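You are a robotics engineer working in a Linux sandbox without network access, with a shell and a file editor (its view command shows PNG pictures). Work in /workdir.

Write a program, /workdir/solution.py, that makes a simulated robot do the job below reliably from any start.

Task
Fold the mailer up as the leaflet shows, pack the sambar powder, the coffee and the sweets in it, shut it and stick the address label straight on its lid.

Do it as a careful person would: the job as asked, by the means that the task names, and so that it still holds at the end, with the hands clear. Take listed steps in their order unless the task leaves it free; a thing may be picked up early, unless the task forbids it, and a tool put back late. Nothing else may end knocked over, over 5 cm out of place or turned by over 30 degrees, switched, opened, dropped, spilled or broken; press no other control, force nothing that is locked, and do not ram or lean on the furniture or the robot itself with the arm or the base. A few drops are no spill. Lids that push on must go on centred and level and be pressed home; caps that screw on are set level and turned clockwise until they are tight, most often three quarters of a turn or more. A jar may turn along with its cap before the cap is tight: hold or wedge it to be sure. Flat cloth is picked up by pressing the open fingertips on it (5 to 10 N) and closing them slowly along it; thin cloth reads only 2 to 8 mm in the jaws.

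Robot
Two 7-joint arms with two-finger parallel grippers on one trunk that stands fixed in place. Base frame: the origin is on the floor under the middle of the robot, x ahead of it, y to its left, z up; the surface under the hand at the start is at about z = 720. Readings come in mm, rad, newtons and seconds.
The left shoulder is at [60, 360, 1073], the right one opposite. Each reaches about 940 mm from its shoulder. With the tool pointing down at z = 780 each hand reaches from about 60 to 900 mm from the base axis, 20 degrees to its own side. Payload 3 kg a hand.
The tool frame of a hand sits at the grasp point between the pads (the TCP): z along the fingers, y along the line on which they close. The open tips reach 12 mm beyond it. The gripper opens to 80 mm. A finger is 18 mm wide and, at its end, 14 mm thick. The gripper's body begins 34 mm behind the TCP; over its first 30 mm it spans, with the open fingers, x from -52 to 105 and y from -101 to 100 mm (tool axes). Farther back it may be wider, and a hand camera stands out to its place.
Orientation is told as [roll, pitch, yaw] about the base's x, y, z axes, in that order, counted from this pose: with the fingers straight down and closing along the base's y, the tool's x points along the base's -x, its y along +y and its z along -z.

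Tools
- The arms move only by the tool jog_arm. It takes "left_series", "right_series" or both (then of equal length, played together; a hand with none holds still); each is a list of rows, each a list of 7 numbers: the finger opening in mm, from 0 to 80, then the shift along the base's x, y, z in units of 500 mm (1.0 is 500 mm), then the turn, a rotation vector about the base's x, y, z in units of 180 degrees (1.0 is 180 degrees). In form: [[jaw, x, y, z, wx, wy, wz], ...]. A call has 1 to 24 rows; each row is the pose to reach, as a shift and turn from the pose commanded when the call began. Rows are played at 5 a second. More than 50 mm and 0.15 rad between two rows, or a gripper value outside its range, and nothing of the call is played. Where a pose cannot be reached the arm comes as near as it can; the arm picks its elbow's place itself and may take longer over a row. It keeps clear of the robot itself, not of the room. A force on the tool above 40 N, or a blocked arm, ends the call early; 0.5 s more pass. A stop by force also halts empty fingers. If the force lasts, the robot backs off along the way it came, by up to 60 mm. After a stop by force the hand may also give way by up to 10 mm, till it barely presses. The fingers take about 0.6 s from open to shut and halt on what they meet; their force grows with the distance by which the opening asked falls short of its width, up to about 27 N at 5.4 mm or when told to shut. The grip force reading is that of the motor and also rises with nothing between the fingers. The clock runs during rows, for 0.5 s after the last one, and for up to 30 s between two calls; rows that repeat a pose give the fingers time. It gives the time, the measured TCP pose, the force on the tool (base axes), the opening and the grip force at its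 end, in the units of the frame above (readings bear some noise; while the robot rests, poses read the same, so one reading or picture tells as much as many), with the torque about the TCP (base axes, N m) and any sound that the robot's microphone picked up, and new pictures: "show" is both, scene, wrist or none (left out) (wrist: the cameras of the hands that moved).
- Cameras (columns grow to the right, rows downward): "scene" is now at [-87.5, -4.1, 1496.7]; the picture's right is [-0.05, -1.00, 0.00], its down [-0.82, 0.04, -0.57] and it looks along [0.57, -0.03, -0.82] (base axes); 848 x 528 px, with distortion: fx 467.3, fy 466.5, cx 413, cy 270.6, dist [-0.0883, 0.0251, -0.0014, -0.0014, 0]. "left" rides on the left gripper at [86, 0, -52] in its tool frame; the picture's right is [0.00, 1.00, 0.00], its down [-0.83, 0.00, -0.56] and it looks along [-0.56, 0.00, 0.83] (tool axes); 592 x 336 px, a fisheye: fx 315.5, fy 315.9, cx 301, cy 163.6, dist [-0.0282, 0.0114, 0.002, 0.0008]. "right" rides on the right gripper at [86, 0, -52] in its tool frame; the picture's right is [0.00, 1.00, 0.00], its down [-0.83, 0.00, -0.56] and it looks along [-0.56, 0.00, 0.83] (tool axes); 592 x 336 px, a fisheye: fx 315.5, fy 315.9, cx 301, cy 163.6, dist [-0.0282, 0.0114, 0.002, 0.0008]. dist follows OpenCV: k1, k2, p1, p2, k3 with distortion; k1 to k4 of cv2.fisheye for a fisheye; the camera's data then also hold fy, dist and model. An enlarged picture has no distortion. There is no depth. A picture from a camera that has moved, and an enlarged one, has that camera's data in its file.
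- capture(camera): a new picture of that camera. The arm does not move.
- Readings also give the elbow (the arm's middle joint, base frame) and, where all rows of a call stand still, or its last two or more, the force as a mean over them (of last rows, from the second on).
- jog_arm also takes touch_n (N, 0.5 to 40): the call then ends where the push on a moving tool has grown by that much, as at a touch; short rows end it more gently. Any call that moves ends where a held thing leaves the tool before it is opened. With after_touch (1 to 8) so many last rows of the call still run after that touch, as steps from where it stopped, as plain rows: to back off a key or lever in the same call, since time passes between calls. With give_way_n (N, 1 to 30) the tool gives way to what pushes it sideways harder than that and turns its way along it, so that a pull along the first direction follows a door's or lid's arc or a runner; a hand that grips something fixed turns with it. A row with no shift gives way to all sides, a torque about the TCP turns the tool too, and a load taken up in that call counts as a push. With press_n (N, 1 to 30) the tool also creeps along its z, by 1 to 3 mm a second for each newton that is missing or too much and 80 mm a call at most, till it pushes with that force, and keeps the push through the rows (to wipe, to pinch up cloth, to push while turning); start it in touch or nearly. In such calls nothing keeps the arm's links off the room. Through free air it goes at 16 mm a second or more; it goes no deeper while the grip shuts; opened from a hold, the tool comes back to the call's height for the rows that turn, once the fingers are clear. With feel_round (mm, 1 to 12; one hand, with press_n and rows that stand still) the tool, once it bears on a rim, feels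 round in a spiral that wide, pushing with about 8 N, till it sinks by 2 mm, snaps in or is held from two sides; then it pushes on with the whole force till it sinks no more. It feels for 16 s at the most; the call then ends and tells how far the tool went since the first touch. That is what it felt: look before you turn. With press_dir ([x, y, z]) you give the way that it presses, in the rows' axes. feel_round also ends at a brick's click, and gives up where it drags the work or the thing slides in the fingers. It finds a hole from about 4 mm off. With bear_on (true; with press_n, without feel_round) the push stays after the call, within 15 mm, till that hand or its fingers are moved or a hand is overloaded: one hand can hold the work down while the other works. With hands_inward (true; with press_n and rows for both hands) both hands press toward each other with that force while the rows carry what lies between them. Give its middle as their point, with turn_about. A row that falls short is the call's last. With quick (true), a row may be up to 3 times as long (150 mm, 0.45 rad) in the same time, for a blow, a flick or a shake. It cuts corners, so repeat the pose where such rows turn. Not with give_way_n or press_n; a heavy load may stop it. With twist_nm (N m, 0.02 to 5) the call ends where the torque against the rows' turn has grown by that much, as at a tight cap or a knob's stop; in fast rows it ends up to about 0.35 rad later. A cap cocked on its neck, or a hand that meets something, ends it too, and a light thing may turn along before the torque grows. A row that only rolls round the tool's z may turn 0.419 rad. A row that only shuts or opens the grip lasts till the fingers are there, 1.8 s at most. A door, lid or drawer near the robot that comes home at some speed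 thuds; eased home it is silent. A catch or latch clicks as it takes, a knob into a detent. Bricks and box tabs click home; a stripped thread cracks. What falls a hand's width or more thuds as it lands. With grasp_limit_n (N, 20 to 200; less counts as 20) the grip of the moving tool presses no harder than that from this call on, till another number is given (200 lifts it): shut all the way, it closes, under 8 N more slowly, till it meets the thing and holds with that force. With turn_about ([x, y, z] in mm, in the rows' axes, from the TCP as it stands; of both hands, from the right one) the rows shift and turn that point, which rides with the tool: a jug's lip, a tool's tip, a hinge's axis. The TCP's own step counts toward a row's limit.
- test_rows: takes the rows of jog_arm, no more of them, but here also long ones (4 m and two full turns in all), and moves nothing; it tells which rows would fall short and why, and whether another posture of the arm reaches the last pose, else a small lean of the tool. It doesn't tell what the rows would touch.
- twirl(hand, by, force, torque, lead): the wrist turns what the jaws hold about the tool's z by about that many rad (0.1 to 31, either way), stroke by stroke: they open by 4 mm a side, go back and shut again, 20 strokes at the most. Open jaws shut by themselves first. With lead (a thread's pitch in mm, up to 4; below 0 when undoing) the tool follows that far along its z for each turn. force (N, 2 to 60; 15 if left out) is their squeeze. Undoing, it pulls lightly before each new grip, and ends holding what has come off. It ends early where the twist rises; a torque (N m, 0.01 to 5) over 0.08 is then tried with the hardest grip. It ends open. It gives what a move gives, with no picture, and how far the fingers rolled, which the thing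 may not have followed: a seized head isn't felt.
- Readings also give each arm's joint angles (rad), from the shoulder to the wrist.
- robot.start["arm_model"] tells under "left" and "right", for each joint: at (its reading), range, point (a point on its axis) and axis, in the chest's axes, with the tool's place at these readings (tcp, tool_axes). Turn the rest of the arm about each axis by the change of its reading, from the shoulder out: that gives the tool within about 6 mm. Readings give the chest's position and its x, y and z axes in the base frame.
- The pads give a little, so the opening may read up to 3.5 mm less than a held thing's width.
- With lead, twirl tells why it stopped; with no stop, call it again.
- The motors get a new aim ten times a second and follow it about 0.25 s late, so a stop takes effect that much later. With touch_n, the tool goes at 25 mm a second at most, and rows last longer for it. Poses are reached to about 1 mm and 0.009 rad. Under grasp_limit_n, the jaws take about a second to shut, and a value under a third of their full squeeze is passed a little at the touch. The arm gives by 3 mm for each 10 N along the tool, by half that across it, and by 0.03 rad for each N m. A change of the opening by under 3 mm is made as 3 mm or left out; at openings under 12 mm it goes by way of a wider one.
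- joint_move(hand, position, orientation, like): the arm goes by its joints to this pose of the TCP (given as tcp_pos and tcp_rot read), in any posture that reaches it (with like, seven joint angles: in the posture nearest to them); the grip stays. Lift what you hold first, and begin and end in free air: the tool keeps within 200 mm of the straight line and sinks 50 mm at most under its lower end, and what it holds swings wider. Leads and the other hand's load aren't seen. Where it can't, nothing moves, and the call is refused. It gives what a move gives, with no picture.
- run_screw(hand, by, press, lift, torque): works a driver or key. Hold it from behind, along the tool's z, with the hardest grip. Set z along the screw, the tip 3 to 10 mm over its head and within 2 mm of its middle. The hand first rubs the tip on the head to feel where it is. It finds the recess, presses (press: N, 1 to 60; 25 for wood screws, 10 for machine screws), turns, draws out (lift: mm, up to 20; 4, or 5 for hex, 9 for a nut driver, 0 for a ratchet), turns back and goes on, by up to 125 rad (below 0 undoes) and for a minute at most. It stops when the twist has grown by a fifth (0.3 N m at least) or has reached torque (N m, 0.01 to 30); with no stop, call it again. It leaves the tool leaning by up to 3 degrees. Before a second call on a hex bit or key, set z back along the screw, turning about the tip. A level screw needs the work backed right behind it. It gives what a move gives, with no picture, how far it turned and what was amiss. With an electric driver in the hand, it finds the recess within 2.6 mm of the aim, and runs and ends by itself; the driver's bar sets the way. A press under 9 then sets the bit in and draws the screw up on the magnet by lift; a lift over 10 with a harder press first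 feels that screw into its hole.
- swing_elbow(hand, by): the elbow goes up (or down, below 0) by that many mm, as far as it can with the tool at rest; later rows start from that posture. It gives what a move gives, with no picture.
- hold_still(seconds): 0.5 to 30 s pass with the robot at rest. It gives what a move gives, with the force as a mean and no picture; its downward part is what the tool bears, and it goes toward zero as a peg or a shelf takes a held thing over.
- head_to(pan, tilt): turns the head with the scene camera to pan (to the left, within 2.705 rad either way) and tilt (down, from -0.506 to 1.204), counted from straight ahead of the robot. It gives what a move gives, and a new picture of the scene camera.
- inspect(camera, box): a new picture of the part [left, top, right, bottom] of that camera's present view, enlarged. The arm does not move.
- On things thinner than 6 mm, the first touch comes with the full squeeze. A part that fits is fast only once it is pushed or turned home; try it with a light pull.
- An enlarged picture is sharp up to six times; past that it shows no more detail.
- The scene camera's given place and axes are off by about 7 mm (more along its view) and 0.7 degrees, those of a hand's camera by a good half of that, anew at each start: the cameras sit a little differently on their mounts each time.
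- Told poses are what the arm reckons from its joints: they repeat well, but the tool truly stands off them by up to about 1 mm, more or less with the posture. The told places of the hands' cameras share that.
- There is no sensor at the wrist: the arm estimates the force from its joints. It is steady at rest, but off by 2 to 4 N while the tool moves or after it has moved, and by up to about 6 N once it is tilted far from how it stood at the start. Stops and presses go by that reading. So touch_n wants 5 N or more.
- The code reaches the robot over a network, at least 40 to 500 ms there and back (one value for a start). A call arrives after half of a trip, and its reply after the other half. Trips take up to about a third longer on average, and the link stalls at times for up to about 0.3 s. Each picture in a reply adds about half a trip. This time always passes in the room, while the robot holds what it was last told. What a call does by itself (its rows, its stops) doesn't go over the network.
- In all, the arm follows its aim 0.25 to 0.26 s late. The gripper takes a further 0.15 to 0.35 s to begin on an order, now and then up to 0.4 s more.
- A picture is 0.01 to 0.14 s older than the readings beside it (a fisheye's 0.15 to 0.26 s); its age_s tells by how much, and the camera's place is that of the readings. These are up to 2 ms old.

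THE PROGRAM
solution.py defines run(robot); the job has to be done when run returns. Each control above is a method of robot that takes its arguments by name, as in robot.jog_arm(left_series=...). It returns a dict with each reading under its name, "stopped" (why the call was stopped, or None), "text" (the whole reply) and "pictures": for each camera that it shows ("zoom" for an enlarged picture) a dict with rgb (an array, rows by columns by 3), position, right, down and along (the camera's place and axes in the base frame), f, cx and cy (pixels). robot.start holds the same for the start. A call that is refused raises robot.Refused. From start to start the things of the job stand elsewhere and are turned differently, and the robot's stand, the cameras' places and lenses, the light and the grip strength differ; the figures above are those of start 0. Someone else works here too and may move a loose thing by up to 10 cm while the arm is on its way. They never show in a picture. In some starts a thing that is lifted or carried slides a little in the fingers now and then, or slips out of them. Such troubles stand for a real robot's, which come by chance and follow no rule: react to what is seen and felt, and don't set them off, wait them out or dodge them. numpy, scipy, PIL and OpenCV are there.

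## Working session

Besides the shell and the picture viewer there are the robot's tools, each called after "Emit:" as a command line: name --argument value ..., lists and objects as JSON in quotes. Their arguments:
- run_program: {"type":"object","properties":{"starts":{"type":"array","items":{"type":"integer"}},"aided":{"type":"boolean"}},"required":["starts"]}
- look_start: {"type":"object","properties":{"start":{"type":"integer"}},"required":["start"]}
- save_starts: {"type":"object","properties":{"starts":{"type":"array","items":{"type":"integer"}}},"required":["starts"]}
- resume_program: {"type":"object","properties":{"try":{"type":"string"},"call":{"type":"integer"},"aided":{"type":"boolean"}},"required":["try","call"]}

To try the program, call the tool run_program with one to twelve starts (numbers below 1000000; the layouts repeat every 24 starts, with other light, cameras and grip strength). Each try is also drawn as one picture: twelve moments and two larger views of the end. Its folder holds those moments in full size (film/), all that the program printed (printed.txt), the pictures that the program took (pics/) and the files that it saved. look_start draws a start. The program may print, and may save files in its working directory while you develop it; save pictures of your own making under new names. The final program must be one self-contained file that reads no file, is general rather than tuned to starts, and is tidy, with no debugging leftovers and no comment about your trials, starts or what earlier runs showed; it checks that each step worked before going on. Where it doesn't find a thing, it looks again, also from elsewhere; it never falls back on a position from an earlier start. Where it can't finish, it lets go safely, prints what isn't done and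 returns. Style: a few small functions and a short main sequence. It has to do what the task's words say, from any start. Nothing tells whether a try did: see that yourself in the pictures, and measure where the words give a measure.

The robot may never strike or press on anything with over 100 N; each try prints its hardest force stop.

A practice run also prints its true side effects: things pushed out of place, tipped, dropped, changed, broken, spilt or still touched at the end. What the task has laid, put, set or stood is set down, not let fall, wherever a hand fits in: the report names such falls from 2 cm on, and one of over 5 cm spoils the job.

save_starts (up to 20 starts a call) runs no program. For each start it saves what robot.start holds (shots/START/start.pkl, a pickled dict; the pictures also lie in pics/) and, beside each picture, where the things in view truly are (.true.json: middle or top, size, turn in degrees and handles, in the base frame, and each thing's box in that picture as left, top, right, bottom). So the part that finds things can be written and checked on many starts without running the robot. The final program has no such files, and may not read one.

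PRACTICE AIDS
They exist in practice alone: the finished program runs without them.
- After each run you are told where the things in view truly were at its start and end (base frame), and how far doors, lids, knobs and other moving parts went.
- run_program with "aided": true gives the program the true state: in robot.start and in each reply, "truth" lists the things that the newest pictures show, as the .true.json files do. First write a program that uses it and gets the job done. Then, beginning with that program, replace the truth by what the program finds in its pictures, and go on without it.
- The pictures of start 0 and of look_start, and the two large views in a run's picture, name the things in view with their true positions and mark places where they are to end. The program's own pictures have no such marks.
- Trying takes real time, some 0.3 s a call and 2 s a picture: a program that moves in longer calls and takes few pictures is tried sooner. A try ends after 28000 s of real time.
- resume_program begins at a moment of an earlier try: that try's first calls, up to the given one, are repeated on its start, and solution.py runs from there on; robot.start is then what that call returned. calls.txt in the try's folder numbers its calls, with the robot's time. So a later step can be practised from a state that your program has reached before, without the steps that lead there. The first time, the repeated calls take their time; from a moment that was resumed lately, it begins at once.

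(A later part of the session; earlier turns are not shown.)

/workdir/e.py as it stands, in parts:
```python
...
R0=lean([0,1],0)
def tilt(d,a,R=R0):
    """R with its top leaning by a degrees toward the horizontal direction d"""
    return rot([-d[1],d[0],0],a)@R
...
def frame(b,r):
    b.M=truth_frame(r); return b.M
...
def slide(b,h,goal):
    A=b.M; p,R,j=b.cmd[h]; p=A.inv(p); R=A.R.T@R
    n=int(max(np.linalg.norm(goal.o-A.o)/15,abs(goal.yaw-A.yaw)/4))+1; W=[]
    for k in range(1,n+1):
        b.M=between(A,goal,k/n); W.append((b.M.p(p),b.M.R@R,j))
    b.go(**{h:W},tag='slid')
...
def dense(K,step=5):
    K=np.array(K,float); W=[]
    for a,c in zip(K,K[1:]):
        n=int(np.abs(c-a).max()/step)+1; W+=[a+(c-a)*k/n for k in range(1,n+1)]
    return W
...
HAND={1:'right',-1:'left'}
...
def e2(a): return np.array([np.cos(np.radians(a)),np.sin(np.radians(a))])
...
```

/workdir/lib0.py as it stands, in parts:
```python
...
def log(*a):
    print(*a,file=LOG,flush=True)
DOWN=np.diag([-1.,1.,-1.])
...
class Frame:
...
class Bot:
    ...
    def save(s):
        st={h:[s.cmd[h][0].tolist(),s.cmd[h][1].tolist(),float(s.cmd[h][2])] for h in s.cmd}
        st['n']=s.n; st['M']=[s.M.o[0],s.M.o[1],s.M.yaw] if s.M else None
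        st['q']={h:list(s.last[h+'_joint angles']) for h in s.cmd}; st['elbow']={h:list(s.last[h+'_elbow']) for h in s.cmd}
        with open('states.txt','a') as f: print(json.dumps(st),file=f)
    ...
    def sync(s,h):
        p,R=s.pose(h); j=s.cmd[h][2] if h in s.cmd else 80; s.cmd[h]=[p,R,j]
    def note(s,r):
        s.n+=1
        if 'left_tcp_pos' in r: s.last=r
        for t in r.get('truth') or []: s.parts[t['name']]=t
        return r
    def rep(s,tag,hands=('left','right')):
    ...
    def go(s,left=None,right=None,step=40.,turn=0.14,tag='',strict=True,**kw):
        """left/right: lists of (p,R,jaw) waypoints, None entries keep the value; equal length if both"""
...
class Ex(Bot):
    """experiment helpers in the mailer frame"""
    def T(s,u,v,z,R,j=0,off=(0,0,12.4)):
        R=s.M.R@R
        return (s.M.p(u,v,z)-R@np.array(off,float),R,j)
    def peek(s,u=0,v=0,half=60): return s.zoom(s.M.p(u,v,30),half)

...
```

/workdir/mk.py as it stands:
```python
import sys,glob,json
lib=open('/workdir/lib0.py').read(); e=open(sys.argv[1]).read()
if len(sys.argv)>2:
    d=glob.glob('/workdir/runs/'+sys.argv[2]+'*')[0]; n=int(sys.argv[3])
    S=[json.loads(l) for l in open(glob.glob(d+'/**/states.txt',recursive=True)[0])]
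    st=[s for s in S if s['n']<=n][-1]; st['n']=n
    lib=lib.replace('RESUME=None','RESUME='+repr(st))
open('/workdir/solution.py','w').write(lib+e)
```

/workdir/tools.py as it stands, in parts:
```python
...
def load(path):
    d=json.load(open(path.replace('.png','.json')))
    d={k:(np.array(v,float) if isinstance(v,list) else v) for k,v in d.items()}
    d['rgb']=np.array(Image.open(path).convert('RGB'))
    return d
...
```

```bash
cd /workdir; cat mv.py tools.py top.py; ls runs | tail -5; ls runs/035_start5 runs/035_start5/*/ | head -80; ./lg
```

```text
import sys
from tools import *
import argparse
a=argparse.ArgumentParser(); a.add_argument('sel',nargs='*'); a.add_argument('-r'); a.add_argument('-c',type=int,default=3); a.add_argument('-w',type=int,default=560); a.add_argument('-o',default='v/a.png'); a.add_argument('-f',action='store_true')
a.add_argument('-n',type=int); a=a.parse_args()
r=glob.glob('/workdir/runs/'+a.r+'*')[0] if a.r else lastrun()
P=sorted(glob.glob(r+('/film/*.png' if a.f else '/pics/*.png')))
if not a.f: P=[p for p in P if not os.path.basename(p).startswith('000')]
if a.n: P=P[-a.n:]
if a.sel:
    Q=[]
    for s in a.sel:
        if ':' in s:
            lo,hi=[int(x) if x else None for x in s.split(':')]; Q+=P[lo:hi]
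        else: Q+=[p for p in P if s in os.path.basename(p)]
    P=Q
print(r,[os.path.basename(p) for p in P]); montage(P,a.o,min(a.c,len(P)),a.w)
import numpy as np, json, cv2, glob, os
from PIL import Image
def load(path):
    d=json.load(open(path.replace('.png','.json')))
    d={k:(np.array(v,float) if isinstance(v,list) else v) for k,v in d.items()}
    d['rgb']=np.array(Image.open(path).convert('RGB'))
    return d
def project(pic,P):
    P=np.asarray(P,float)-pic['position']
    x,y,z=P@pic['right'],P@pic['down'],P@pic['along']
    z=np.maximum(z,1e-6)
    x,y=x/z,y/z
    m=pic.get('model')
    if m=='fisheye':
        r=np.hypot(x,y)+1e-12; t=np.arctan(r); k=pic['dist']
        s=t*(1+k[0]*t**2+k[1]*t**4+k[2]*t**6+k[3]*t**8)/r
        x,y=x*s,y*s
    elif m is not None and 'dist' in pic:
        k1,k2,p1,p2,k3=pic['dist']; r2=x*x+y*y; s=1+k1*r2+k2*r2**2+k3*r2**3
        x,y=x*s+2*p1*x*y+p2*(r2+2*x*x), y*s+p1*(r2+2*y*y)+2*p2*x*y
    return np.stack([pic['f']*x+pic['cx'],pic.get('fy',pic['f'])*y+pic['cy']],-1)
def ortho(pic,o,yaw,ur,vr,z,s=2):
    u=np.arange(ur[0],ur[1],1/s); v=np.arange(vr[1],vr[0],-1/s)
    U,V=np.meshgrid(u,v); c,sn=np.cos(yaw),np.sin(yaw)
    P=np.stack([o[0]+c*U-sn*V,o[1]+sn*U+c*V,np.full_like(U,z)],-1)
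    q=project(pic,P).astype(np.float32)
    return cv2.remap(pic['rgb'],q[...,0],q[...,1],cv2.INTER_CUBIC)
def grid(img,ur,vr,s,step=20):
    img=img.copy(); ov=img.copy()
    for u in range(int(np.ceil(ur[0]/step))*step,int(ur[1]),step):
        x=int((u-ur[0])*s); cv2.line(ov,(x,0),(x,img.shape[0]),(0,255,255),1); cv2.putText(img,str(u),(x+1,10),0,0.35,(255,255,0),1); cv2.putText(ov,str(u),(x+1,10),0,0.35,(255,255,0),1)
    for v in range(int(np.ceil(vr[0]/step))*step,int(vr[1]),step):
        y=int((vr[1]-v)*s); cv2.line(ov,(0,y),(img.shape[1],y),(0,255,255),1); cv2.putText(img,str(v),(0,y-1),0,0.35,(255,255,0),1); cv2.putText(ov,str(v),(0,y-1),0,0.35,(255,255,0),1)
    return cv2.addWeighted(img,0.75,ov,0.25,0)
def lastrun():
    return sorted(glob.glob('/workdir/runs/*'),key=os.path.getmtime)[-1]
def montage(paths,out,cols=2,w=None):
    ims=[Image.open(p).convert('RGB') for p in paths]
    from PIL import ImageDraw
    if w: ims=[i.resize((w,int(i.height*w/i.width)),Image.LANCZOS) for i in ims]
    W=max(i.width for i in ims);H=max(i.height for i in ims)
    rows=(len(ims)+cols-1)//cols
    m=Image.new('RGB',(W*cols,H*rows))
    for k,i in enumerate(ims):
        ImageDraw.Draw(i).text((3,3),os.path.basename(paths[k])[:-4],fill=(255,255,0))
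        m.paste(i,((k%cols)*W,(k//cols)*H))
    m.save(out)
from tools import *
import sys
ims=[]
for n in map(int,sys.argv[1:]):
    p=load(f'shots/{n}/pics/000_scene.png')
    im=ortho(p,(0,0),-np.pi/2,(-750,750),(100,1000),720,0.37)
    im=np.ascontiguousarray(im)
    for x in (420,): cv2.line(im,(0,int((1000-x)*.37)),(im.shape[1],int((1000-x)*.37)),(0,255,255),1)
    cv2.line(im,(int(750*.37),0),(int(750*.37),im.shape[0]),(0,255,255),1)
    cv2.putText(im,str(n),(5,20),0,0.7,(255,0,0),2); ims.append(im)
while len(ims)%3: ims.append(ims[0]*0)
Image.fromarray(np.vstack([np.hstack(ims[i:i+3]) for i in range(0,len(ims),3)])).save('v/a.png')
031_start5
032_start5
033_start5
034_start5
035_start5
runs/035_start5:
calls.txt
film
film.png
log.txt
pics
printed.txt
solution.py
states.txt

runs/035_start5/film/:
00_159s.png
01_189s.png
02_202s.png
03_208s.png
04_219s.png
05_239s.png
06_239s.png
07_253s.png
08_266s.png
09_282s.png
10_297s.png
11_297s.png

runs/035_start5/pics/:
113_zoom.json
113_zoom.png
118_scene.json
118_scene.png
119_zoom.json
119_zoom.png
121_zoom.json
121_zoom.png
127_zoom.json
127_zoom.png
129_zoom.json
129_zoom.png
135_zoom.json
135_zoom.png
147_zoom.json
147_zoom.png
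149_zoom.json
149_zoom.png
152_zoom.json
152_zoom.png
155_zoom.json
155_zoom.png
157_zoom.json
157_zoom.png
159_zoom.json
159_zoom.png
161_zoom.json
161_zoom.png
163_scene.json
163_scene.png
[89] ear 90: t=207.8 |l p(-188 2 17) e(-0.6 1.1 8.9) F(-0.1 -3.0 23.0) g70.0 |r p(108 -26 44) e(0.2 0.1 0.5) F(1.5 1.0 1.2) g0.0
   [90] truth: FW=74, LFE=-1, RBE=-1, RFE=91, mailer [426.0, -18.0, 721.0] yaw -111.0 tilt 0
   [91] truth: FW=74, LFE=-1, RBE=-1, RFE=91, mailer [426.0, -18.0, 721.0] yaw -111.0 tilt 0
[92] ear over: t=210.2 |l p(-189 2 17) e(-0.9 1.0 8.7) F(-0.5 -3.3 23.1) g70.0 |r p(72 -30 44) e(0.2 0.0 0.3) F(2.0 0.9 -0.8) g0.0
   [93] truth: BW=74, FW=74, LFE=-1, RBE=-1, RFE=143, mailer [426.0, -18.0, 721.0] yaw -111.0 tilt 0
[97] ear 90: t=228.1 |l p(-190 4 17) e(-2.0 2.6 8.8) F(-1.2 0.7 22.7) g70.0 |r p(106 19 40) e(-0.7 0.1 0.3) F(3.4 1.7 1.6) g0.0
   [98] truth: LFE=-1, RBE=89, RFE=85, mailer [434.0, -19.0, 722.0] yaw -109.0 tilt 0
[99] ear over: t=230.2 |l p(-190 4 17) e(-2.0 2.6 8.8) F(-1.5 1.1 22.5) g70.0 |r p(71 29 40) e(-0.3 0.1 0.3) F(2.2 -0.6 1.7) g0.0
   [100] truth: BW=71, LFE=-1, RBE=139, RFE=85, mailer [434.0, -19.0, 721.0] yaw -109.0 tilt 0
   [105] truth: LFE=-1, lid=16, mailer [431.0, -20.0, 721.0] yaw -109.0 tilt 0
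[109] grabbed: t=252.8 |l p(-58 -55 50) e(0.6 -0.1 3.5) F(0.4 -2.4 11.5) g2.7 |r p(259 -28 162) e(-0.6 0.5 -0.2) F(1.3 -0.9 0.1) g0.0
[112] preload: t=259.9 |l p(-58 -55 50) e(0.3 -0.0 3.4) F(-0.2 -0.4 6.3) g2.7 |r p(248 -14 12) e(1.4 0.5 0.4) F(4.5 2.4 5.1) g0.0
[114] lifted: t=266.1 |l p(-59 -55 50) e(-0.6 -0.2 3.2) F(-2.4 -0.1 4.6) g2.7 |r p(199 -15 79) e(-0.2 -0.1 0.2) F(2.8 1.0 0.7) g0.0
   [115] truth: BW=70, FW=90, LFE=-1, RBE=82, RFE=85, RIW=53, RWT=21, mailer [429.0, -17.0, 722.0] yaw -109.0 tilt 0
   [117] truth: BW=70, FW=90, LFE=-1, RFE=85, RIW=24, RWT=6, mailer [429.0, -18.0, 722.0] yaw -109.0 tilt 0
[119] ramped: t=277.4 |l p(-58 -55 50) e(-0.2 -0.2 3.0) F(0.4 -2.1 7.0) g2.7 |r p(147 -6 103) e(-0.6 0.3 -0.5) F(1.9 0.3 -2.6) g0.0
   [120] truth: BW=70, FW=91, LFE=-1, RBE=82, RFE=85, RIW=68, ROW=27, RWT=22, mailer [429.0, -18.0, 722.0] yaw -109.0 tilt 0
[121] opened: t=282.0 |l p(-59 -55 50) e(-0.6 0.2 2.8) F(-0.5 -1.6 8.3) g2.7 |r p(132 -5 66) e(0.3 0.8 -0.1) F(2.4 0.8 1.5) g75.7
   [122] truth: BW=70, FW=90, LFE=-1, RBE=82, RFE=85, RIW=100, ROW=11, RWT=22, mailer [430.0, -17.0, 721.0] yaw -109.0 tilt 0
[123] upright: t=286.0 |l p(-59 -55 50) e(-0.4 0.1 2.6) F(1.1 -2.3 10.5) g2.7 |r p(75 -6 69) e(-0.6 -0.3 0.4) F(3.0 0.9 0.3) g52.5
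   [124] truth: BW=70, FW=90, LFE=-1, RBE=86, RFE=85, RIW=94, ROW=15, RWT=54, lid=16, mailer [430.0, -17.0, 721.0] yaw -109.0 tilt 0
[125] 160: t=289.6 |l p(-58 -56 50) e(0.4 -0.4 2.7) F(2.1 0.5 2.1) g2.7 |r p(82 -6 44) e(-0.4 0.2 -0.2) F(2.1 0.7 1.6) g24.5
   [126] truth: BW=70, FW=90, LFE=-1, RBE=82, RFE=85, RIW=107, ROW=5, RWT=54, mailer [429.0, -18.0, 721.0] yaw -109.0 tilt 0
[127] shut: t=293.7 |l p(-58 -56 50) e(0.3 -0.4 2.6) F(1.7 1.1 3.6) g2.7 |r p(89 -5 44) e(-0.5 0.7 0.3) F(-0.1 -0.3 1.0) g2.7
   [128] truth: BW=70, FW=90, LFE=-1, RBE=85, RFE=89, RIW=109, ROW=9, RWT=52, mailer [429.0, -17.0, 722.0] yaw -109.0 tilt 0
[129] off: t=296.4 |l p(-58 -56 50) e(0.2 -0.4 2.5) F(2.8 0.3 5.3) g2.7 |r p(90 -7 93) e(0.0 0.0 0.0) F(1.1 -0.7 -1.3) g39.4 || right SHORT: row 7 (row 7: joint 5, 6 at its end (1 is at the shoulder); short by 10.0 mm and 0.0 rad)
   [130] truth: FW=90, LFE=-1, RBE=82, RFE=85, RIW=64, ROW=11, RWT=29, lid=16, mailer [429.0, -17.0, 722.0] yaw -109.0 tilt 0
```

View /workdir/start0/pics/000_scene.png

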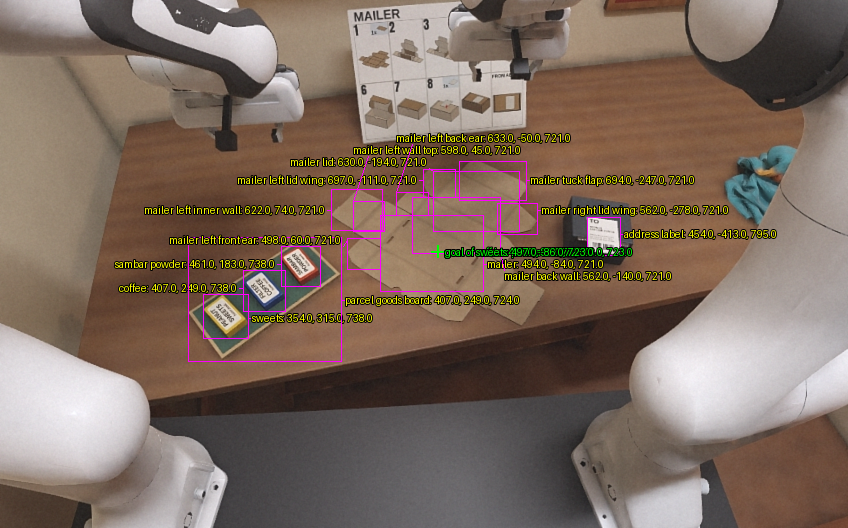

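```bash
cd /workdir; python3 mv.py -n 9 -w 520 -c 3
```

```text
/workdir/runs/035_start5 ['135_zoom.png', '147_zoom.png', '149_zoom.png', '152_zoom.png', '155_zoom.png', '157_zoom.png', '159_zoom.png', '161_zoom.png', '163_scene.png']
```

View /workdir/v/a.png

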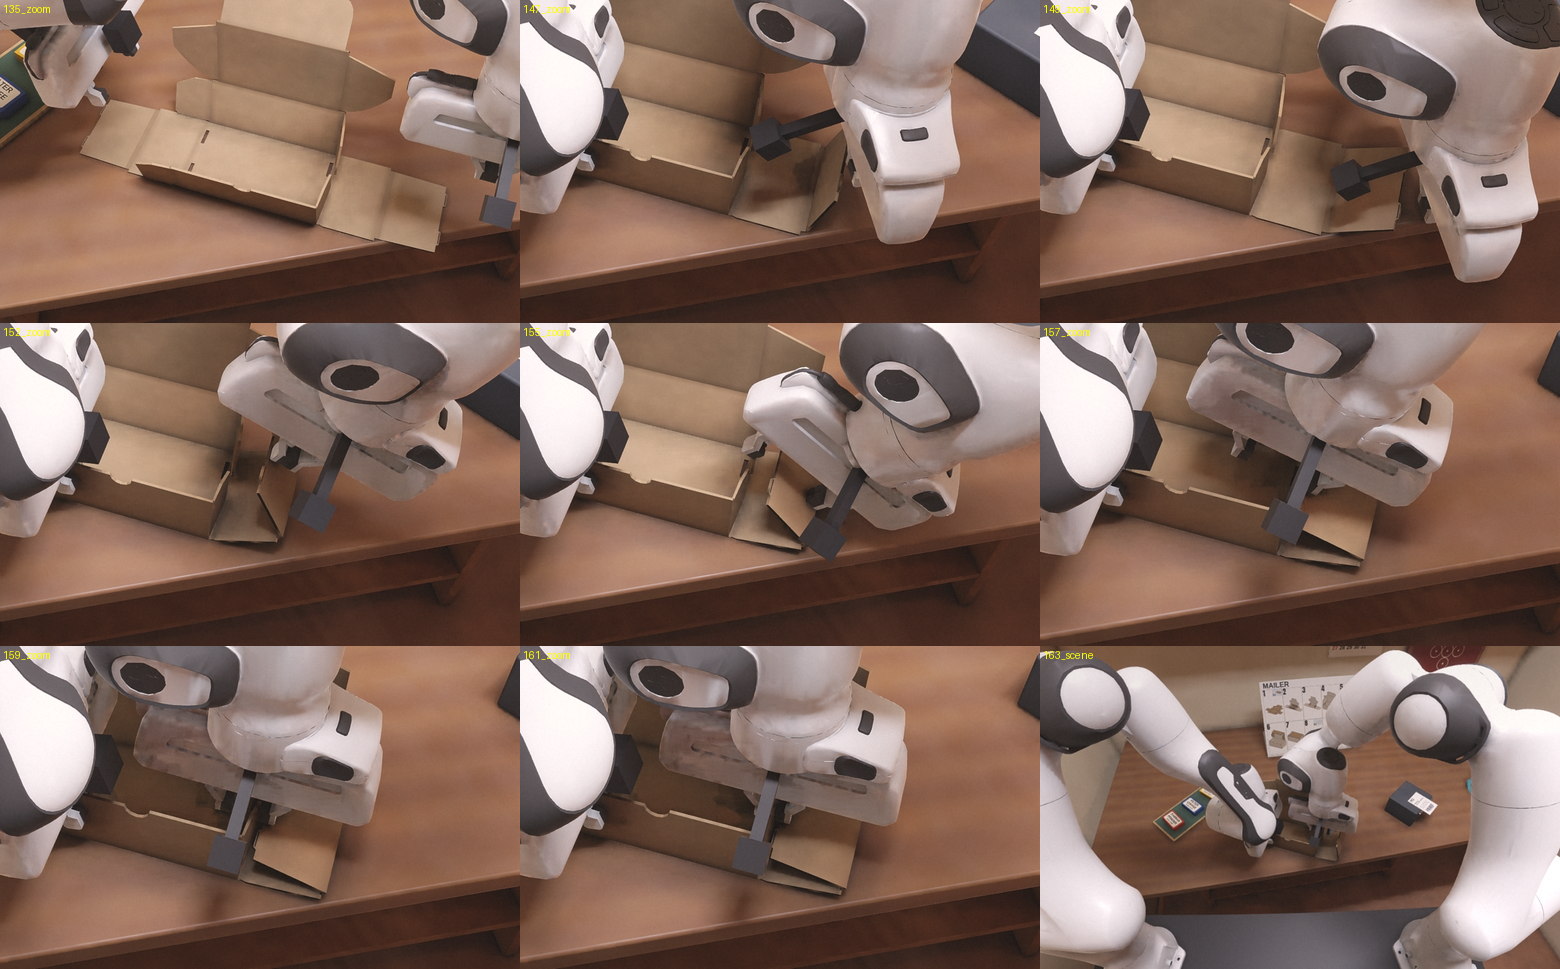

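```bash
cd /workdir; python3 - <<'E'
import json
for l in open('runs/035_start5/states.txt'):
    s=json.loads(l); print(s['n'],[round(x,2) for x in s['q']['right']],[round(x) for x in s['elbow']['right']],'|',[round(x,2) for x in s['q']['left']])
E
python3 - <<'E'
import pickle
s=pickle.load(open('/workdir/shots/5/start.pkl','rb'))
print(s['right_joint angles'],s['left_joint angles'])
import pprint; pprint.pprint(s['arm_model'],width=200,compact=True)
E
```

```text
87 [0.07, -0.37, 0.73, 3.02, 0.56, 0.47, 0.6] [1, -309, 1390] | [-0.14, 0.61, 0.46, 2.4, -0.01, 0.21, -1.66]
88 [0.95, 0.35, -0.11, 2.6, 2.49, 0.05, -1.27] [174, -214, 1342] | [-0.14, 0.61, 0.46, 2.4, -0.01, 0.21, -1.66]
89 [0.7, 0.45, 0.16, 2.42, 2.23, -0.09, -1.05] [212, -215, 1323] | [-0.14, 0.61, 0.46, 2.4, -0.01, 0.21, -1.67]
90 [0.7, 0.45, 0.16, 2.42, 2.23, -0.09, -1.05] [212, -215, 1323] | [-0.14, 0.61, 0.46, 2.4, -0.01, 0.21, -1.67]
91 [0.7, 0.45, 0.16, 2.42, 2.23, -0.09, -1.05] [212, -215, 1323] | [-0.14, 0.61, 0.46, 2.4, -0.01, 0.21, -1.67]
92 [0.63, 0.51, 0.28, 2.32, 2.19, -0.17, -0.99] [227, -210, 1311] | [-0.14, 0.61, 0.46, 2.4, -0.01, 0.21, -1.67]
93 [0.63, 0.51, 0.28, 2.32, 2.19, -0.17, -0.99] [227, -210, 1311] | [-0.14, 0.61, 0.46, 2.4, -0.01, 0.21, -1.67]
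95 [0.14, 0.35, 0.67, 2.48, 2.21, -0.25, -1.14] [222, -286, 1347] | [-0.14, 0.61, 0.46, 2.4, -0.01, 0.21, -1.67]
96 [1.36, 0.58, -0.65, 2.48, 2.57, 0.17, -1.33] [157, -148, 1302] | [-0.14, 0.61, 0.46, 2.4, -0.01, 0.21, -1.67]
97 [1.49, 0.64, -0.6, 2.38, 2.48, 0.07, -1.05] [126, -122, 1287] | [-0.13, 0.61, 0.46, 2.4, -0.0, 0.2, -1.65]
98 [1.49, 0.64, -0.6, 2.38, 2.48, 0.07, -1.05] [126, -122, 1287] | [-0.13, 0.61, 0.46, 2.4, -0.0, 0.2, -1.65]
99 [1.38, 0.65, -0.49, 2.27, 2.38, -0.01, -0.98] [146, -122, 1280] | [-0.13, 0.61, 0.46, 2.4, -0.0, 0.2, -1.65]
100 [1.38, 0.65, -0.49, 2.27, 2.38, -0.01, -0.98] [146, -122, 1280] | [-0.13, 0.61, 0.46, 2.4, -0.0, 0.2, -1.65]
102 [1.56, 0.45, -0.69, 2.49, 2.41, -0.01, -1.06] [114, -167, 1331] | [-0.13, 0.61, 0.46, 2.4, -0.0, 0.2, -1.65]
103 [-0.64, 0.14, 1.11, 2.56, 2.88, -0.53, -2.1] [170, -349, 1380] | [-0.13, 0.61, 0.46, 2.4, -0.0, 0.2, -1.65]
104 [-0.65, 0.15, 1.11, 2.56, 2.88, -0.53, -2.1] [171, -351, 1380] | [-0.38, 0.26, 0.75, 2.48, 0.18, 0.48, -1.73]
105 [-0.65, 0.15, 1.11, 2.56, 2.88, -0.53, -2.1] [171, -351, 1380] | [-0.38, 0.26, 0.75, 2.48, 0.18, 0.48, -1.73]
106 [-0.65, 0.15, 1.11, 2.56, 2.88, -0.53, -2.1] [171, -351, 1380] | [-0.23, 0.21, 0.88, 2.62, 0.28, 0.32, -1.53]
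107 [-0.65, 0.15, 1.11, 2.56, 2.88, -0.53, -2.1] [170, -351, 1380] | [0.07, 0.48, 0.56, 2.56, 0.05, 0.1, -1.38]
108 [-0.65, 0.15, 1.11, 2.56, 2.88, -0.53, -2.1] [171, -351, 1380] | [0.08, 0.48, 0.55, 2.55, 0.05, 0.1, -1.38]
109 [-0.65, 0.15, 1.11, 2.56, 2.88, -0.53, -2.1] [171, -351, 1380] | [0.08, 0.48, 0.55, 2.55, 0.05, 0.1, -1.38]
110 [-0.03, 0.34, 0.5, 2.53, 2.65, -0.34, -0.77] [235, -326, 1346] | [0.09, 0.48, 0.55, 2.55, 0.05, 0.1, -1.38]
111 [0.28, 0.51, 0.22, 2.5, 2.5, -0.17, -0.57] [270, -280, 1310] | [0.09, 0.48, 0.54, 2.55, 0.05, 0.1, -1.37]
112 [0.31, 0.53, 0.22, 2.47, 2.51, -0.19, -0.55] [273, -272, 1305] | [0.09, 0.48, 0.54, 2.55, 0.05, 0.1, -1.38]
113 [0.15, 0.45, 0.4, 2.47, 2.55, -0.31, -0.59] [258, -297, 1325] | [0.08, 0.48, 0.55, 2.55, 0.05, 0.1, -1.38]
114 [0.11, 0.43, 0.5, 2.4, 2.61, -0.41, -0.61] [253, -299, 1329] | [0.07, 0.48, 0.55, 2.55, 0.05, 0.1, -1.38]
115 [0.11, 0.43, 0.5, 2.4, 2.61, -0.41, -0.61] [253, -299, 1329] | [0.07, 0.48, 0.55, 2.55, 0.05, 0.1, -1.38]
116 [0.19, 0.49, 0.3, 2.5, 2.46, -0.22, -0.55] [270, -294, 1314] | [0.09, 0.48, 0.54, 2.55, 0.05, 0.1, -1.37]
117 [0.19, 0.49, 0.3, 2.5, 2.46, -0.22, -0.55] [270, -294, 1314] | [0.09, 0.48, 0.54, 2.55, 0.05, 0.1, -1.37]
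118 [-0.27, 0.41, 0.78, 2.54, 2.42, -0.2, -0.64] [249, -353, 1339] | [0.09, 0.48, 0.54, 2.55, 0.05, 0.11, -1.38]
119 [-0.53, 0.38, 1.14, 2.61, 2.06, -0.06, -1.21] [225, -370, 1354] | [0.09, 0.48, 0.55, 2.55, 0.04, 0.11, -1.38]
120 [-0.53, 0.38, 1.14, 2.61, 2.06, -0.06, -1.21] [225, -370, 1354] | [0.09, 0.48, 0.55, 2.55, 0.04, 0.11, -1.38]
121 [-0.33, 0.4, 0.78, 2.61, 2.3, 0.33, -1.6] [246, -362, 1342] | [0.08, 0.48, 0.55, 2.55, 0.05, 0.1, -1.38]
122 [-0.33, 0.4, 0.78, 2.61, 2.3, 0.33, -1.6] [246, -362, 1342] | [0.08, 0.48, 0.55, 2.55, 0.05, 0.1, -1.38]
123 [0.05, 0.54, 0.68, 2.28, 2.4, -0.18, -1.48] [274, -298, 1312] | [0.08, 0.49, 0.55, 2.55, 0.05, 0.1, -1.38]
124 [0.05, 0.54, 0.68, 2.28, 2.4, -0.18, -1.48] [274, -298, 1312] | [0.08, 0.49, 0.55, 2.55, 0.05, 0.1, -1.38]
125 [0.23, 0.72, 0.58, 2.07, 2.4, -0.53, -1.46] [302, -256, 1266] | [0.08, 0.48, 0.55, 2.55, 0.05, 0.1, -1.38]
126 [0.23, 0.72, 0.58, 2.07, 2.4, -0.53, -1.46] [302, -256, 1266] | [0.08, 0.48, 0.55, 2.55, 0.05, 0.1, -1.38]
127 [0.24, 0.73, 0.57, 2.06, 2.4, -0.56, -1.46] [304, -255, 1262] | [0.08, 0.49, 0.55, 2.55, 0.05, 0.1, -1.38]
128 [0.24, 0.73, 0.57, 2.06, 2.4, -0.56, -1.46] [304, -255, 1262] | [0.08, 0.49, 0.55, 2.55, 0.05, 0.1, -1.38]
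129 [0.44, 0.56, 0.29, 2.04, 2.85, -0.58, -1.88] [263, -239, 1298] | [0.09, 0.48, 0.55, 2.55, 0.05, 0.1, -1.38]
130 [0.44, 0.56, 0.29, 2.04, 2.85, -0.58, -1.88] [263, -239, 1298] | [0.09, 0.48, 0.55, 2.55, 0.05, 0.1, -1.38]
[0.166, 0.278, 0.082, 1.833, -0.026, 1.031, 0.258] [0.162, -0.307, 0.089, 2.7, 0.042, 0.745, 0.22]
{'left': {'at': [0.16197, -0.30718, 0.08884, 2.69985, 0.04206, 0.74491, 0.22009],
          'axis': [[0.0, 0.0, -1.0], [0.1612, 0.9869, 0.0], [0.2985, -0.0488, -0.9532], [0.2441, 0.9694, 0.0268], [-0.6643, 0.147, 0.7328], [0.2141, 0.9768, -0.0018], [-0.003, 0.0025, 1.0]],
          'point': [[60.0, 360.0, 0.0], [60.0, 360.0, 0.0], [-34.3, 375.4, 301.2], [41.8, 355.6, 326.1], [355.2, 282.9, 100.7], [355.2, 282.9, 100.7], [441.5, 263.8, -6.0]],
          'range': [[-2.86234, 2.86234], [-1.72788, 1.72788], [-2.86234, 2.86234], [0.10472, 3.03687], [-2.86234, 2.86234], [-0.57596, 3.12414], [-3.64774, 2.07694]],
          'slides': [False, False, False, False, False, False, False],
          'tcp': [441.8, 263.5, -106.0],
          'tool_axes': [[-1.0, -0.0043, -0.003], [-0.0043, 1.0, -0.0025], [0.003, -0.0025, -1.0]]},
 'right': {'at': [0.16633, 0.27698, 0.08116, 1.8326, -0.02635, 1.03184, 0.25918],
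           'axis': [[0.0, 0.0, 1.0], [-0.1656, 0.9862, 0.0], [0.2696, 0.0453, 0.9619], [-0.242, 0.97, 0.0222], [0.8305, 0.2189, -0.5122], [-0.2551, 0.9669, -0.0004], [0.0013, -0.0001, -1.0]],
           'point': [[60.0, -360.0, 0.0], [60.0, -360.0, 0.0], [145.2, -345.7, 304.0], [222.1, -326.0, 281.5], [582.4, -233.2, 155.6], [582.4, -233.2, 155.6], [667.6, -210.8, 48.7]],
           'range': [[-2.86234, 2.86234], [-1.72788, 1.72788], [-2.86234, 2.86234], [0.10472, 3.03687], [-2.86234, 2.86234], [-0.57596, 3.12414], [-3.64774, 2.07694]],
           'slides': [False, False, False, False, False, False, False],
           'tcp': [667.8, -210.8, -51.3],
           'tool_axes': [[-1.0, 0.0011, -0.0013], [0.0011, 1.0, -0.0001], [0.0013, -0.0001, -1.0]]}}
```

```bash
cd /workdir; cat > x3.py <<'E'
def reset(b,h,p,R):
    like=[0.16,0.1,0.09,2.3,0.0,0.85,0.25]
    r=b.note(b.r.joint_move(hand=h,position=[float(x) for x in p],orientation=[float(x) for x in Rot.from_matrix(R@DOWN).as_euler('xyz')],like=like))
    b.sync(h); b.save(); log('reset',h,r[h+'_joint angles'])
def pad(b,H,d,L,a,l,j,R,pre=0,ov=0,dz=0):
    """the outer finger's pad on the edge of a flap hinged at H and raised by a; the tool leans l outward"""
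    d3=np.array([d[0],d[1],0.]); t=np.radians(a); e=d3*np.cos(t)+Z*np.sin(t); n=d3*np.sin(t)-Z*np.cos(t)
    Rt=tilt(d,l,R); s=np.sign(R[:,1]@d3)
    P=np.array([H[0],H[1],1.5])+L*e+1.5*n-pre*d3+dz*Z
    return b.T(*P,Rt,j,(0,s*j/2,12.4-ov))
def held(b,sg,al,D,r,j=0,v=0):
    P=np.array([93,1.5])+69*e2(al)+7*e2((al+D)/2)+r*e2(D)
    return b.T(sg*P[0],v,P[1],tilt((sg,0),90-D),j)
def raise_side(b,sg):
    h=HAND[sg]; d=(sg,0); H=(sg*165,0); L=72
    P=lambda a,l=4,j=70,**k:pad(b,H,d,L,a,l,j,R0,**k)
    b.go(**{h:P(0,pre=-7,dz=70)}); b.go(**{h:P(0,pre=-7,dz=5)},step=15)
    b.go(**{h:[P(0,pre=-7,dz=0.7),P(0,pre=4,dz=0.7)]},step=1.5,tag='preload')
    W=[P(a,pre=4+min(1,a/30),dz=max(0,0.7-a/5)) for a in np.arange(2,40,3.)]
    b.go(**{h:W},tag='38'); b.peek(sg*150,0,60)
    W=[P(a,l,j,pre=pre,ov=ov) for a,l,j,pre,ov in dense([(38,4,70,5,0),(55,4,55,3,6),(70,6,36,0,14),(78,8,24,0,20)],3)]
    b.go(**{h:W},tag='78'); b.peek(sg*150,0,60)
    b.go(**{h:[P(80,8,j,ov=20,pre=0) for j in(16,8,3)]+[(None,None,0)]*3},tag='pinched'); b.peek(sg*150,0,60)
    b.go(**{h:[held(b,sg,al,D,50) for al,D in dense([(6,82),(45,88)],5)]},tag='45'); b.peek(sg*130,0,70)
    b.go(**{h:[held(b,sg,al,D,50) for al,D in dense([(45,88),(93,100)],5)]},tag='93'); b.peek(sg*100,0,70)
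    b.note(b.r.hold_still(seconds=20)); b.rep('held')
    b.go(**{h:[held(b,sg,al,D,50) for al,D in dense([(93,100),(55,85)],7)]},tag='55')
    b.go(**{h:[(None,None,j) for j in(15,30,40,40)]+[held(b,sg,55,85,110,40)]}); b.peek(sg*110,0,70)
def roll_side(b,sg):
    h=HAND[sg]
    F=lambda u,z,j=80:b.T(sg*(u+j/2),0,z,R0,j)
    b.go(**{h:[F(205,160),F(205,95)]},step=25)
    b.go(**{h:[F(u,z) for u,z in((160,95),(120,100))]},step=10,tag='120'); b.peek(sg*90,0,70)
    b.go(**{h:[F(u,z) for u,z in((90,100),(68,88))]},step=8,tag='68'); b.peek(sg*90,0,70)
    b.go(**{h:[F(u,z) for u,z in((62,70),(62,52))]},step=5,tag='52'); b.peek(sg*90,0,70)
    b.go(**{h:[F(u,z,j) for u,z,j in dense([(62,52,80),(62,48,36),(70,36,27)],4)]},tag='narrow'); b.peek(sg*90,0,70)
    b.go(**{h:[F(u,z,j) for u,z,j in dense([(70,36,27),(80,31,15),(87,31,5)],3)]+[b.T(sg*89.5,0,31,R0,0)]*3},tag='shut'); b.peek(sg*90,0,70)
    b.go(**{h:[(None,None,j) for j in(15,30,40,40)]+[b.T(sg*89.5,0,110,R0,40)]},step=20,tag='off')
E
cat > e19.py <<'E'
def main(robot):
    b=Ex(robot); T=b.T; b.watch=['BW','lid','tuck']
    reset(b,'right',*T(250,0,170,R0)[:2])
    slide(b,'left',Frame(490,10,-100))
    frame(b,b.peek(0,0,100))
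    raise_side(b,1)
    roll_side(b,1)
    b.go(right=T(260,-20,150,R0)); b.peek(40,0,60)
E
cat x0.py x1.py x2.py x3.py e19.py > e.py; python3 mk.py e.py 035 109
```

```text
(no output)
```

Emit:
resume_program --try "035_start5" --call 109 --aided true

```text
start 5: the program ran to its end; ended at 330 s after 35 calls; force stops 0; side effects: parcel front is still touched; picture: runs/036_start5/film.png
truly, at the start (base frame, mm): mailer middle [489.0, -22.0, 721.0], turned -83.0 degrees; sambar powder middle [494.0, 397.0, 738.0], turned -135.0 degrees; mailer inside top [493.0, -22.0, 723.0], turned -83.0 degrees; coffee middle [558.0, 342.0, 738.0], turned -131.0 degrees; sweets middle [623.0, 287.0, 738.0], turned -127.0 degrees; address label middle [505.0, -467.0, 795.0], turned -46.0 degrees; mailer left inner wall middle [464.0, 179.0, 721.0], turned to 0.0 degrees (shut 90.0, open 0.0); mailer left wall top middle [468.0, 142.0, 721.0], turned to 0.0 degrees (shut 90.0, open 0.0); parcel goods board middle [558.0, 342.0, 724.0], turned -131.0 degrees; mailer left outer wall middle [473.0, 105.0, 721.0], turned to -0.0 degrees (shut 90.0, open 0.0); mailer left front ear middle [389.0, 80.0, 721.0], turned to -0.0 degrees (shut 90.0, open 0.0); mailer left back ear middle [561.0, 102.0, 721.0], turned to 0.0 degrees (shut 90.0, open 0.0); mailer right lid wing middle [677.0, -107.0, 721.0], turned to 0.0 degrees (shut 90.0, open 0.0); mailer right back ear middle [590.0, -124.0, 721.0], turned to 0.0 degrees (shut 90.0, open 0.0); mailer right inner wall middle [515.0, -224.0, 721.0], turned to 0.0 degrees (shut 90.0, open 0.0); mailer right wall top middle [510.0, -187.0, 721.0], turned to 0.0 degrees (shut 90.0, open 0.0)
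truly, at the end (base frame, mm): mailer middle [488.0, 12.0, 722.0], turned -100.0 degrees; sambar powder middle [494.0, 397.0, 738.0], turned -135.0 degrees; mailer inside top [492.0, 11.0, 723.0], turned -100.0 degrees; coffee middle [558.0, 342.0, 738.0], turned -131.0 degrees; sweets middle [623.0, 287.0, 738.0], turned -127.0 degrees; address label middle [505.0, -467.0, 795.0], turned -46.0 degrees; mailer front wall middle [435.0, 21.0, 756.0], turned to 90.0 degrees (shut 90.0, open 0.0); mailer left front ear middle [455.0, 133.0, 755.0], turned to -1.1 degrees (shut 90.0, open 0.0); mailer left outer wall middle [511.0, 138.0, 722.0], turned to 0.2 degrees (shut 90.0, open 0.0); mailer left wall top middle [517.0, 175.0, 722.0], turned to -0.2 degrees (shut 90.0, open 0.0); mailer back wall middle [553.0, 0.0, 754.0], turned to 69.7 degrees (shut 90.0, open 0.0); mailer left back ear middle [572.0, 112.0, 753.0], turned to 0.3 degrees (shut 90.0, open 0.0); mailer right front ear middle [442.0, -74.0, 755.0], turned to 84.8 degrees (shut 90.0, open 0.0); mailer left lid wing middle [588.0, 103.0, 838.0], turned to 0.0 degrees (shut 90.0, open 0.0); mailer lid middle [569.0, -3.0, 839.0], turned to 15.7 degrees (shut 90.0, open 0.0); mailer left inner wall middle [524.0, 211.0, 722.0], turned to 0.2 degrees (shut 90.0, open 0.0)
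truly, parts that move: mailer left inner wall turns from 90 (shut) to 0 (open) degrees: 0 at the start, 0 to 0.3 on the way, 0.2 at the end; mailer left wall top turns from 90 (shut) to 0 (open) degrees: 0 at the start, -0.3 to 0 on the way, -0.2 at the end; mailer left outer wall turns from 90 (shut) to 0 (open) degrees: -0 at the start, -0.1 to 0.3 on the way, 0.2 at the end; mailer left front ear turns from 90 (shut) to 0 (open) degrees: -0 at the start, -1.1 to -0 on the way, -1.1 at the end; mailer left back ear turns from 90 (shut) to 0 (open) degrees: 0 at the start, 0 to 0.3 on the way, 0.3 at the end; mailer right lid wing turns from 90 (shut) to 0 (open) degrees: 0 at the start, 0 to 0.2 on the way, 0.2 at the end; mailer right back ear turns from 90 (shut) to 0 (open) degrees: 0 at the start, -0.7 to 138.8 on the way, 81.7 at the end; mailer right inner wall turns from 90 (shut) to 0 (open) degrees: 0 at the start, -0.9 to 0 on the way, -0.8 at the end
```

```bash
cd /workdir; ./lg; python3 mv.py -n 12 -w 400 -c 4
```

```text
reset right [-0.23, -0.49, 0.726, 2.978, 0.572, 0.623, 0.288]
[111] slid: t=258.8 |l p(-57 -56 50) e(1.3 -1.1 3.2) F(4.6 -3.8 8.3) g2.7 |r p(287 -91 182) e(0.1 -0.2 0.0) F(-1.0 1.7 -0.5) g0.0
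   [112] truth: BW=70, FW=90, LFE=-1, RFE=85, lid=16, mailer [487.0, 11.0, 722.0] yaw -100.0 tilt 0
   [113] truth: BW=70, FW=90, LFE=-1, RFE=85, lid=16, mailer [487.0, 11.0, 722.0] yaw -100.0 tilt 0
[116] preload: t=265.3 |l p(-58 -52 50) e(0.1 0.0 3.4) F(0.1 -2.0 8.1) g2.7 |r p(201 -0 16) e(1.6 -0.4 0.2) F(5.8 2.8 -0.3) g70.4
[117] 38: t=268.6 |l p(-58 -52 50) e(-0.4 -0.1 3.4) F(-0.8 -1.4 8.3) g2.7 |r p(184 -1 59) e(0.1 -0.6 -0.4) F(1.4 0.3 0.5) g70.0
   [118] truth: FW=90, LFE=-1, RBE=82, RFE=85, RIW=-1, RWT=2, mailer [488.0, 12.0, 721.0] yaw -100.0 tilt 0
[119] 78: t=273.9 |l p(-57 -52 50) e(0.5 0.1 3.4) F(2.0 -1.3 7.3) g2.7 |r p(169 -1 66) e(0.2 -0.8 0.2) F(0.4 0.3 -1.7) g23.0
   [120] truth: FW=90, LFE=-1, RBE=82, RFE=85, RIW=-1, RWT=2, mailer [488.0, 12.0, 722.0] yaw -100.0 tilt 0
[121] pinched: t=276.8 |l p(-57 -52 50) e(0.6 0.1 3.4) F(2.3 -1.2 7.1) g2.7 |r p(177 0 65) e(0.2 0.1 -0.0) F(0.4 1.7 -2.8) g0.0
   [122] truth: FW=90, LFE=-1, RBE=82, RFE=85, RIW=-1, RWT=2, mailer [488.0, 12.0, 722.0] yaw -100.0 tilt 0
[123] 45: t=279.3 |l p(-57 -52 50) e(0.6 0.1 3.3) F(2.8 -0.4 5.1) g2.7 |r p(147 -0 119) e(0.4 -0.2 0.1) F(0.6 2.2 0.4) g0.0
   [124] truth: FW=90, LFE=-1, RBE=82, RFE=85, RIW=-1, RWT=2, mailer [488.0, 12.0, 722.0] yaw -100.0 tilt 0
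[125] 93: t=282.2 |l p(-57 -52 50) e(0.5 0.2 3.3) F(2.3 -0.4 5.9) g2.7 |r p(78 -1 138) e(-0.1 -0.8 -0.4) F(1.8 -0.7 -0.3) g0.0
   [126] truth: BW=70, FW=90, LFE=-1, RBE=82, RFE=85, lid=16, mailer [488.0, 12.0, 721.0] yaw -100.0 tilt 0
[127] held: t=303.1 |l p(-57 -52 50) e(0.6 0.2 3.3) F(1.2 -0.3 6.7) g2.7 |r p(78 -1 138) e(0.2 -0.9 -0.4) F(1.7 -0.3 -0.1) g0.0
[128] 55: t=305.0 |l p(-57 -52 50) e(0.6 0.2 3.3) F(-0.7 0.7 4.6) g2.7 |r p(140 -0 126) e(-0.4 -0.3 -0.4) F(-0.0 -1.5 -1.3) g0.0
   [130] truth: BW=70, FW=90, LFE=-1, RBE=82, RFE=85, mailer [488.0, 12.0, 722.0] yaw -100.0 tilt 0
[132] 120: t=312.7 |l p(-57 -52 50) e(0.6 0.2 3.2) F(0.7 1.3 5.7) g2.7 |r p(160 -0 112) e(0.0 -0.0 -0.1) F(1.2 0.7 1.7) g79.7
   [133] truth: FW=90, LFE=-1, RBE=82, RFE=85, RIW=-1, RWT=2, mailer [488.0, 12.0, 722.0] yaw -100.0 tilt 0
[134] 68: t=315.2 |l p(-57 -52 50) e(0.6 0.1 3.2) F(0.5 1.0 5.5) g2.7 |r p(108 -1 100) e(-0.4 -1.0 0.0) F(1.0 -0.2 0.1) g79.7
   [135] truth: BW=70, FW=90, LFE=-1, RBE=82, RFE=85, RWT=2, mailer [488.0, 12.0, 722.0] yaw -100.0 tilt 0
[136] 52: t=317.8 |l p(-57 -52 50) e(0.8 0.2 3.0) F(1.3 1.5 4.7) g2.7 |r p(102 -1 65) e(0.2 -1.0 0.2) F(0.9 0.5 1.5) g79.7
   [137] truth: BW=70, FW=90, LFE=-1, RBE=82, RFE=85, RIW=-1, RWT=2, mailer [488.0, 12.0, 722.0] yaw -100.0 tilt 0
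[138] narrow: t=321.9 |l p(-57 -52 50) e(0.7 0.2 3.0) F(1.6 1.8 4.4) g2.7 |r p(84 -0 48) e(0.2 -0.3 -0.1) F(0.5 0.2 0.3) g26.9
   [139] truth: BW=70, FW=90, LFE=-1, RBE=82, RFE=85, RIW=-1, RWT=2, mailer [488.0, 12.0, 722.0] yaw -100.0 tilt 0
[140] shut: t=325.3 |l p(-57 -52 50) e(0.7 0.1 3.0) F(1.3 0.9 4.6) g2.7 |r p(89 -0 43) e(-0.2 -0.5 -0.2) F(0.5 0.8 0.6) g2.7
   [141] truth: BW=70, FW=90, LFE=-1, RBE=82, RFE=90, RIW=-1, RWT=2, mailer [488.0, 12.0, 722.0] yaw -100.0 tilt 0
[142] off: t=328.2 |l p(-57 -52 50) e(0.7 0.1 3.0) F(0.7 0.7 3.3) g2.7 |r p(90 -0 123) e(0.3 -0.4 0.2) F(0.8 0.3 0.7) g39.8
   [144] truth: BW=70, FW=90, LFE=-1, RFE=85, lid=16, mailer [488.0, 12.0, 722.0] yaw -100.0 tilt 0
/workdir/runs/036_start5 ['151_zoom.png', '154_zoom.png', '156_zoom.png', '158_zoom.png', '160_zoom.png', '165_zoom.png', '168_zoom.png', '170_zoom.png', '172_zoom.png', '175_zoom.png', '177_zoom.png', '180_zoom.png']
```

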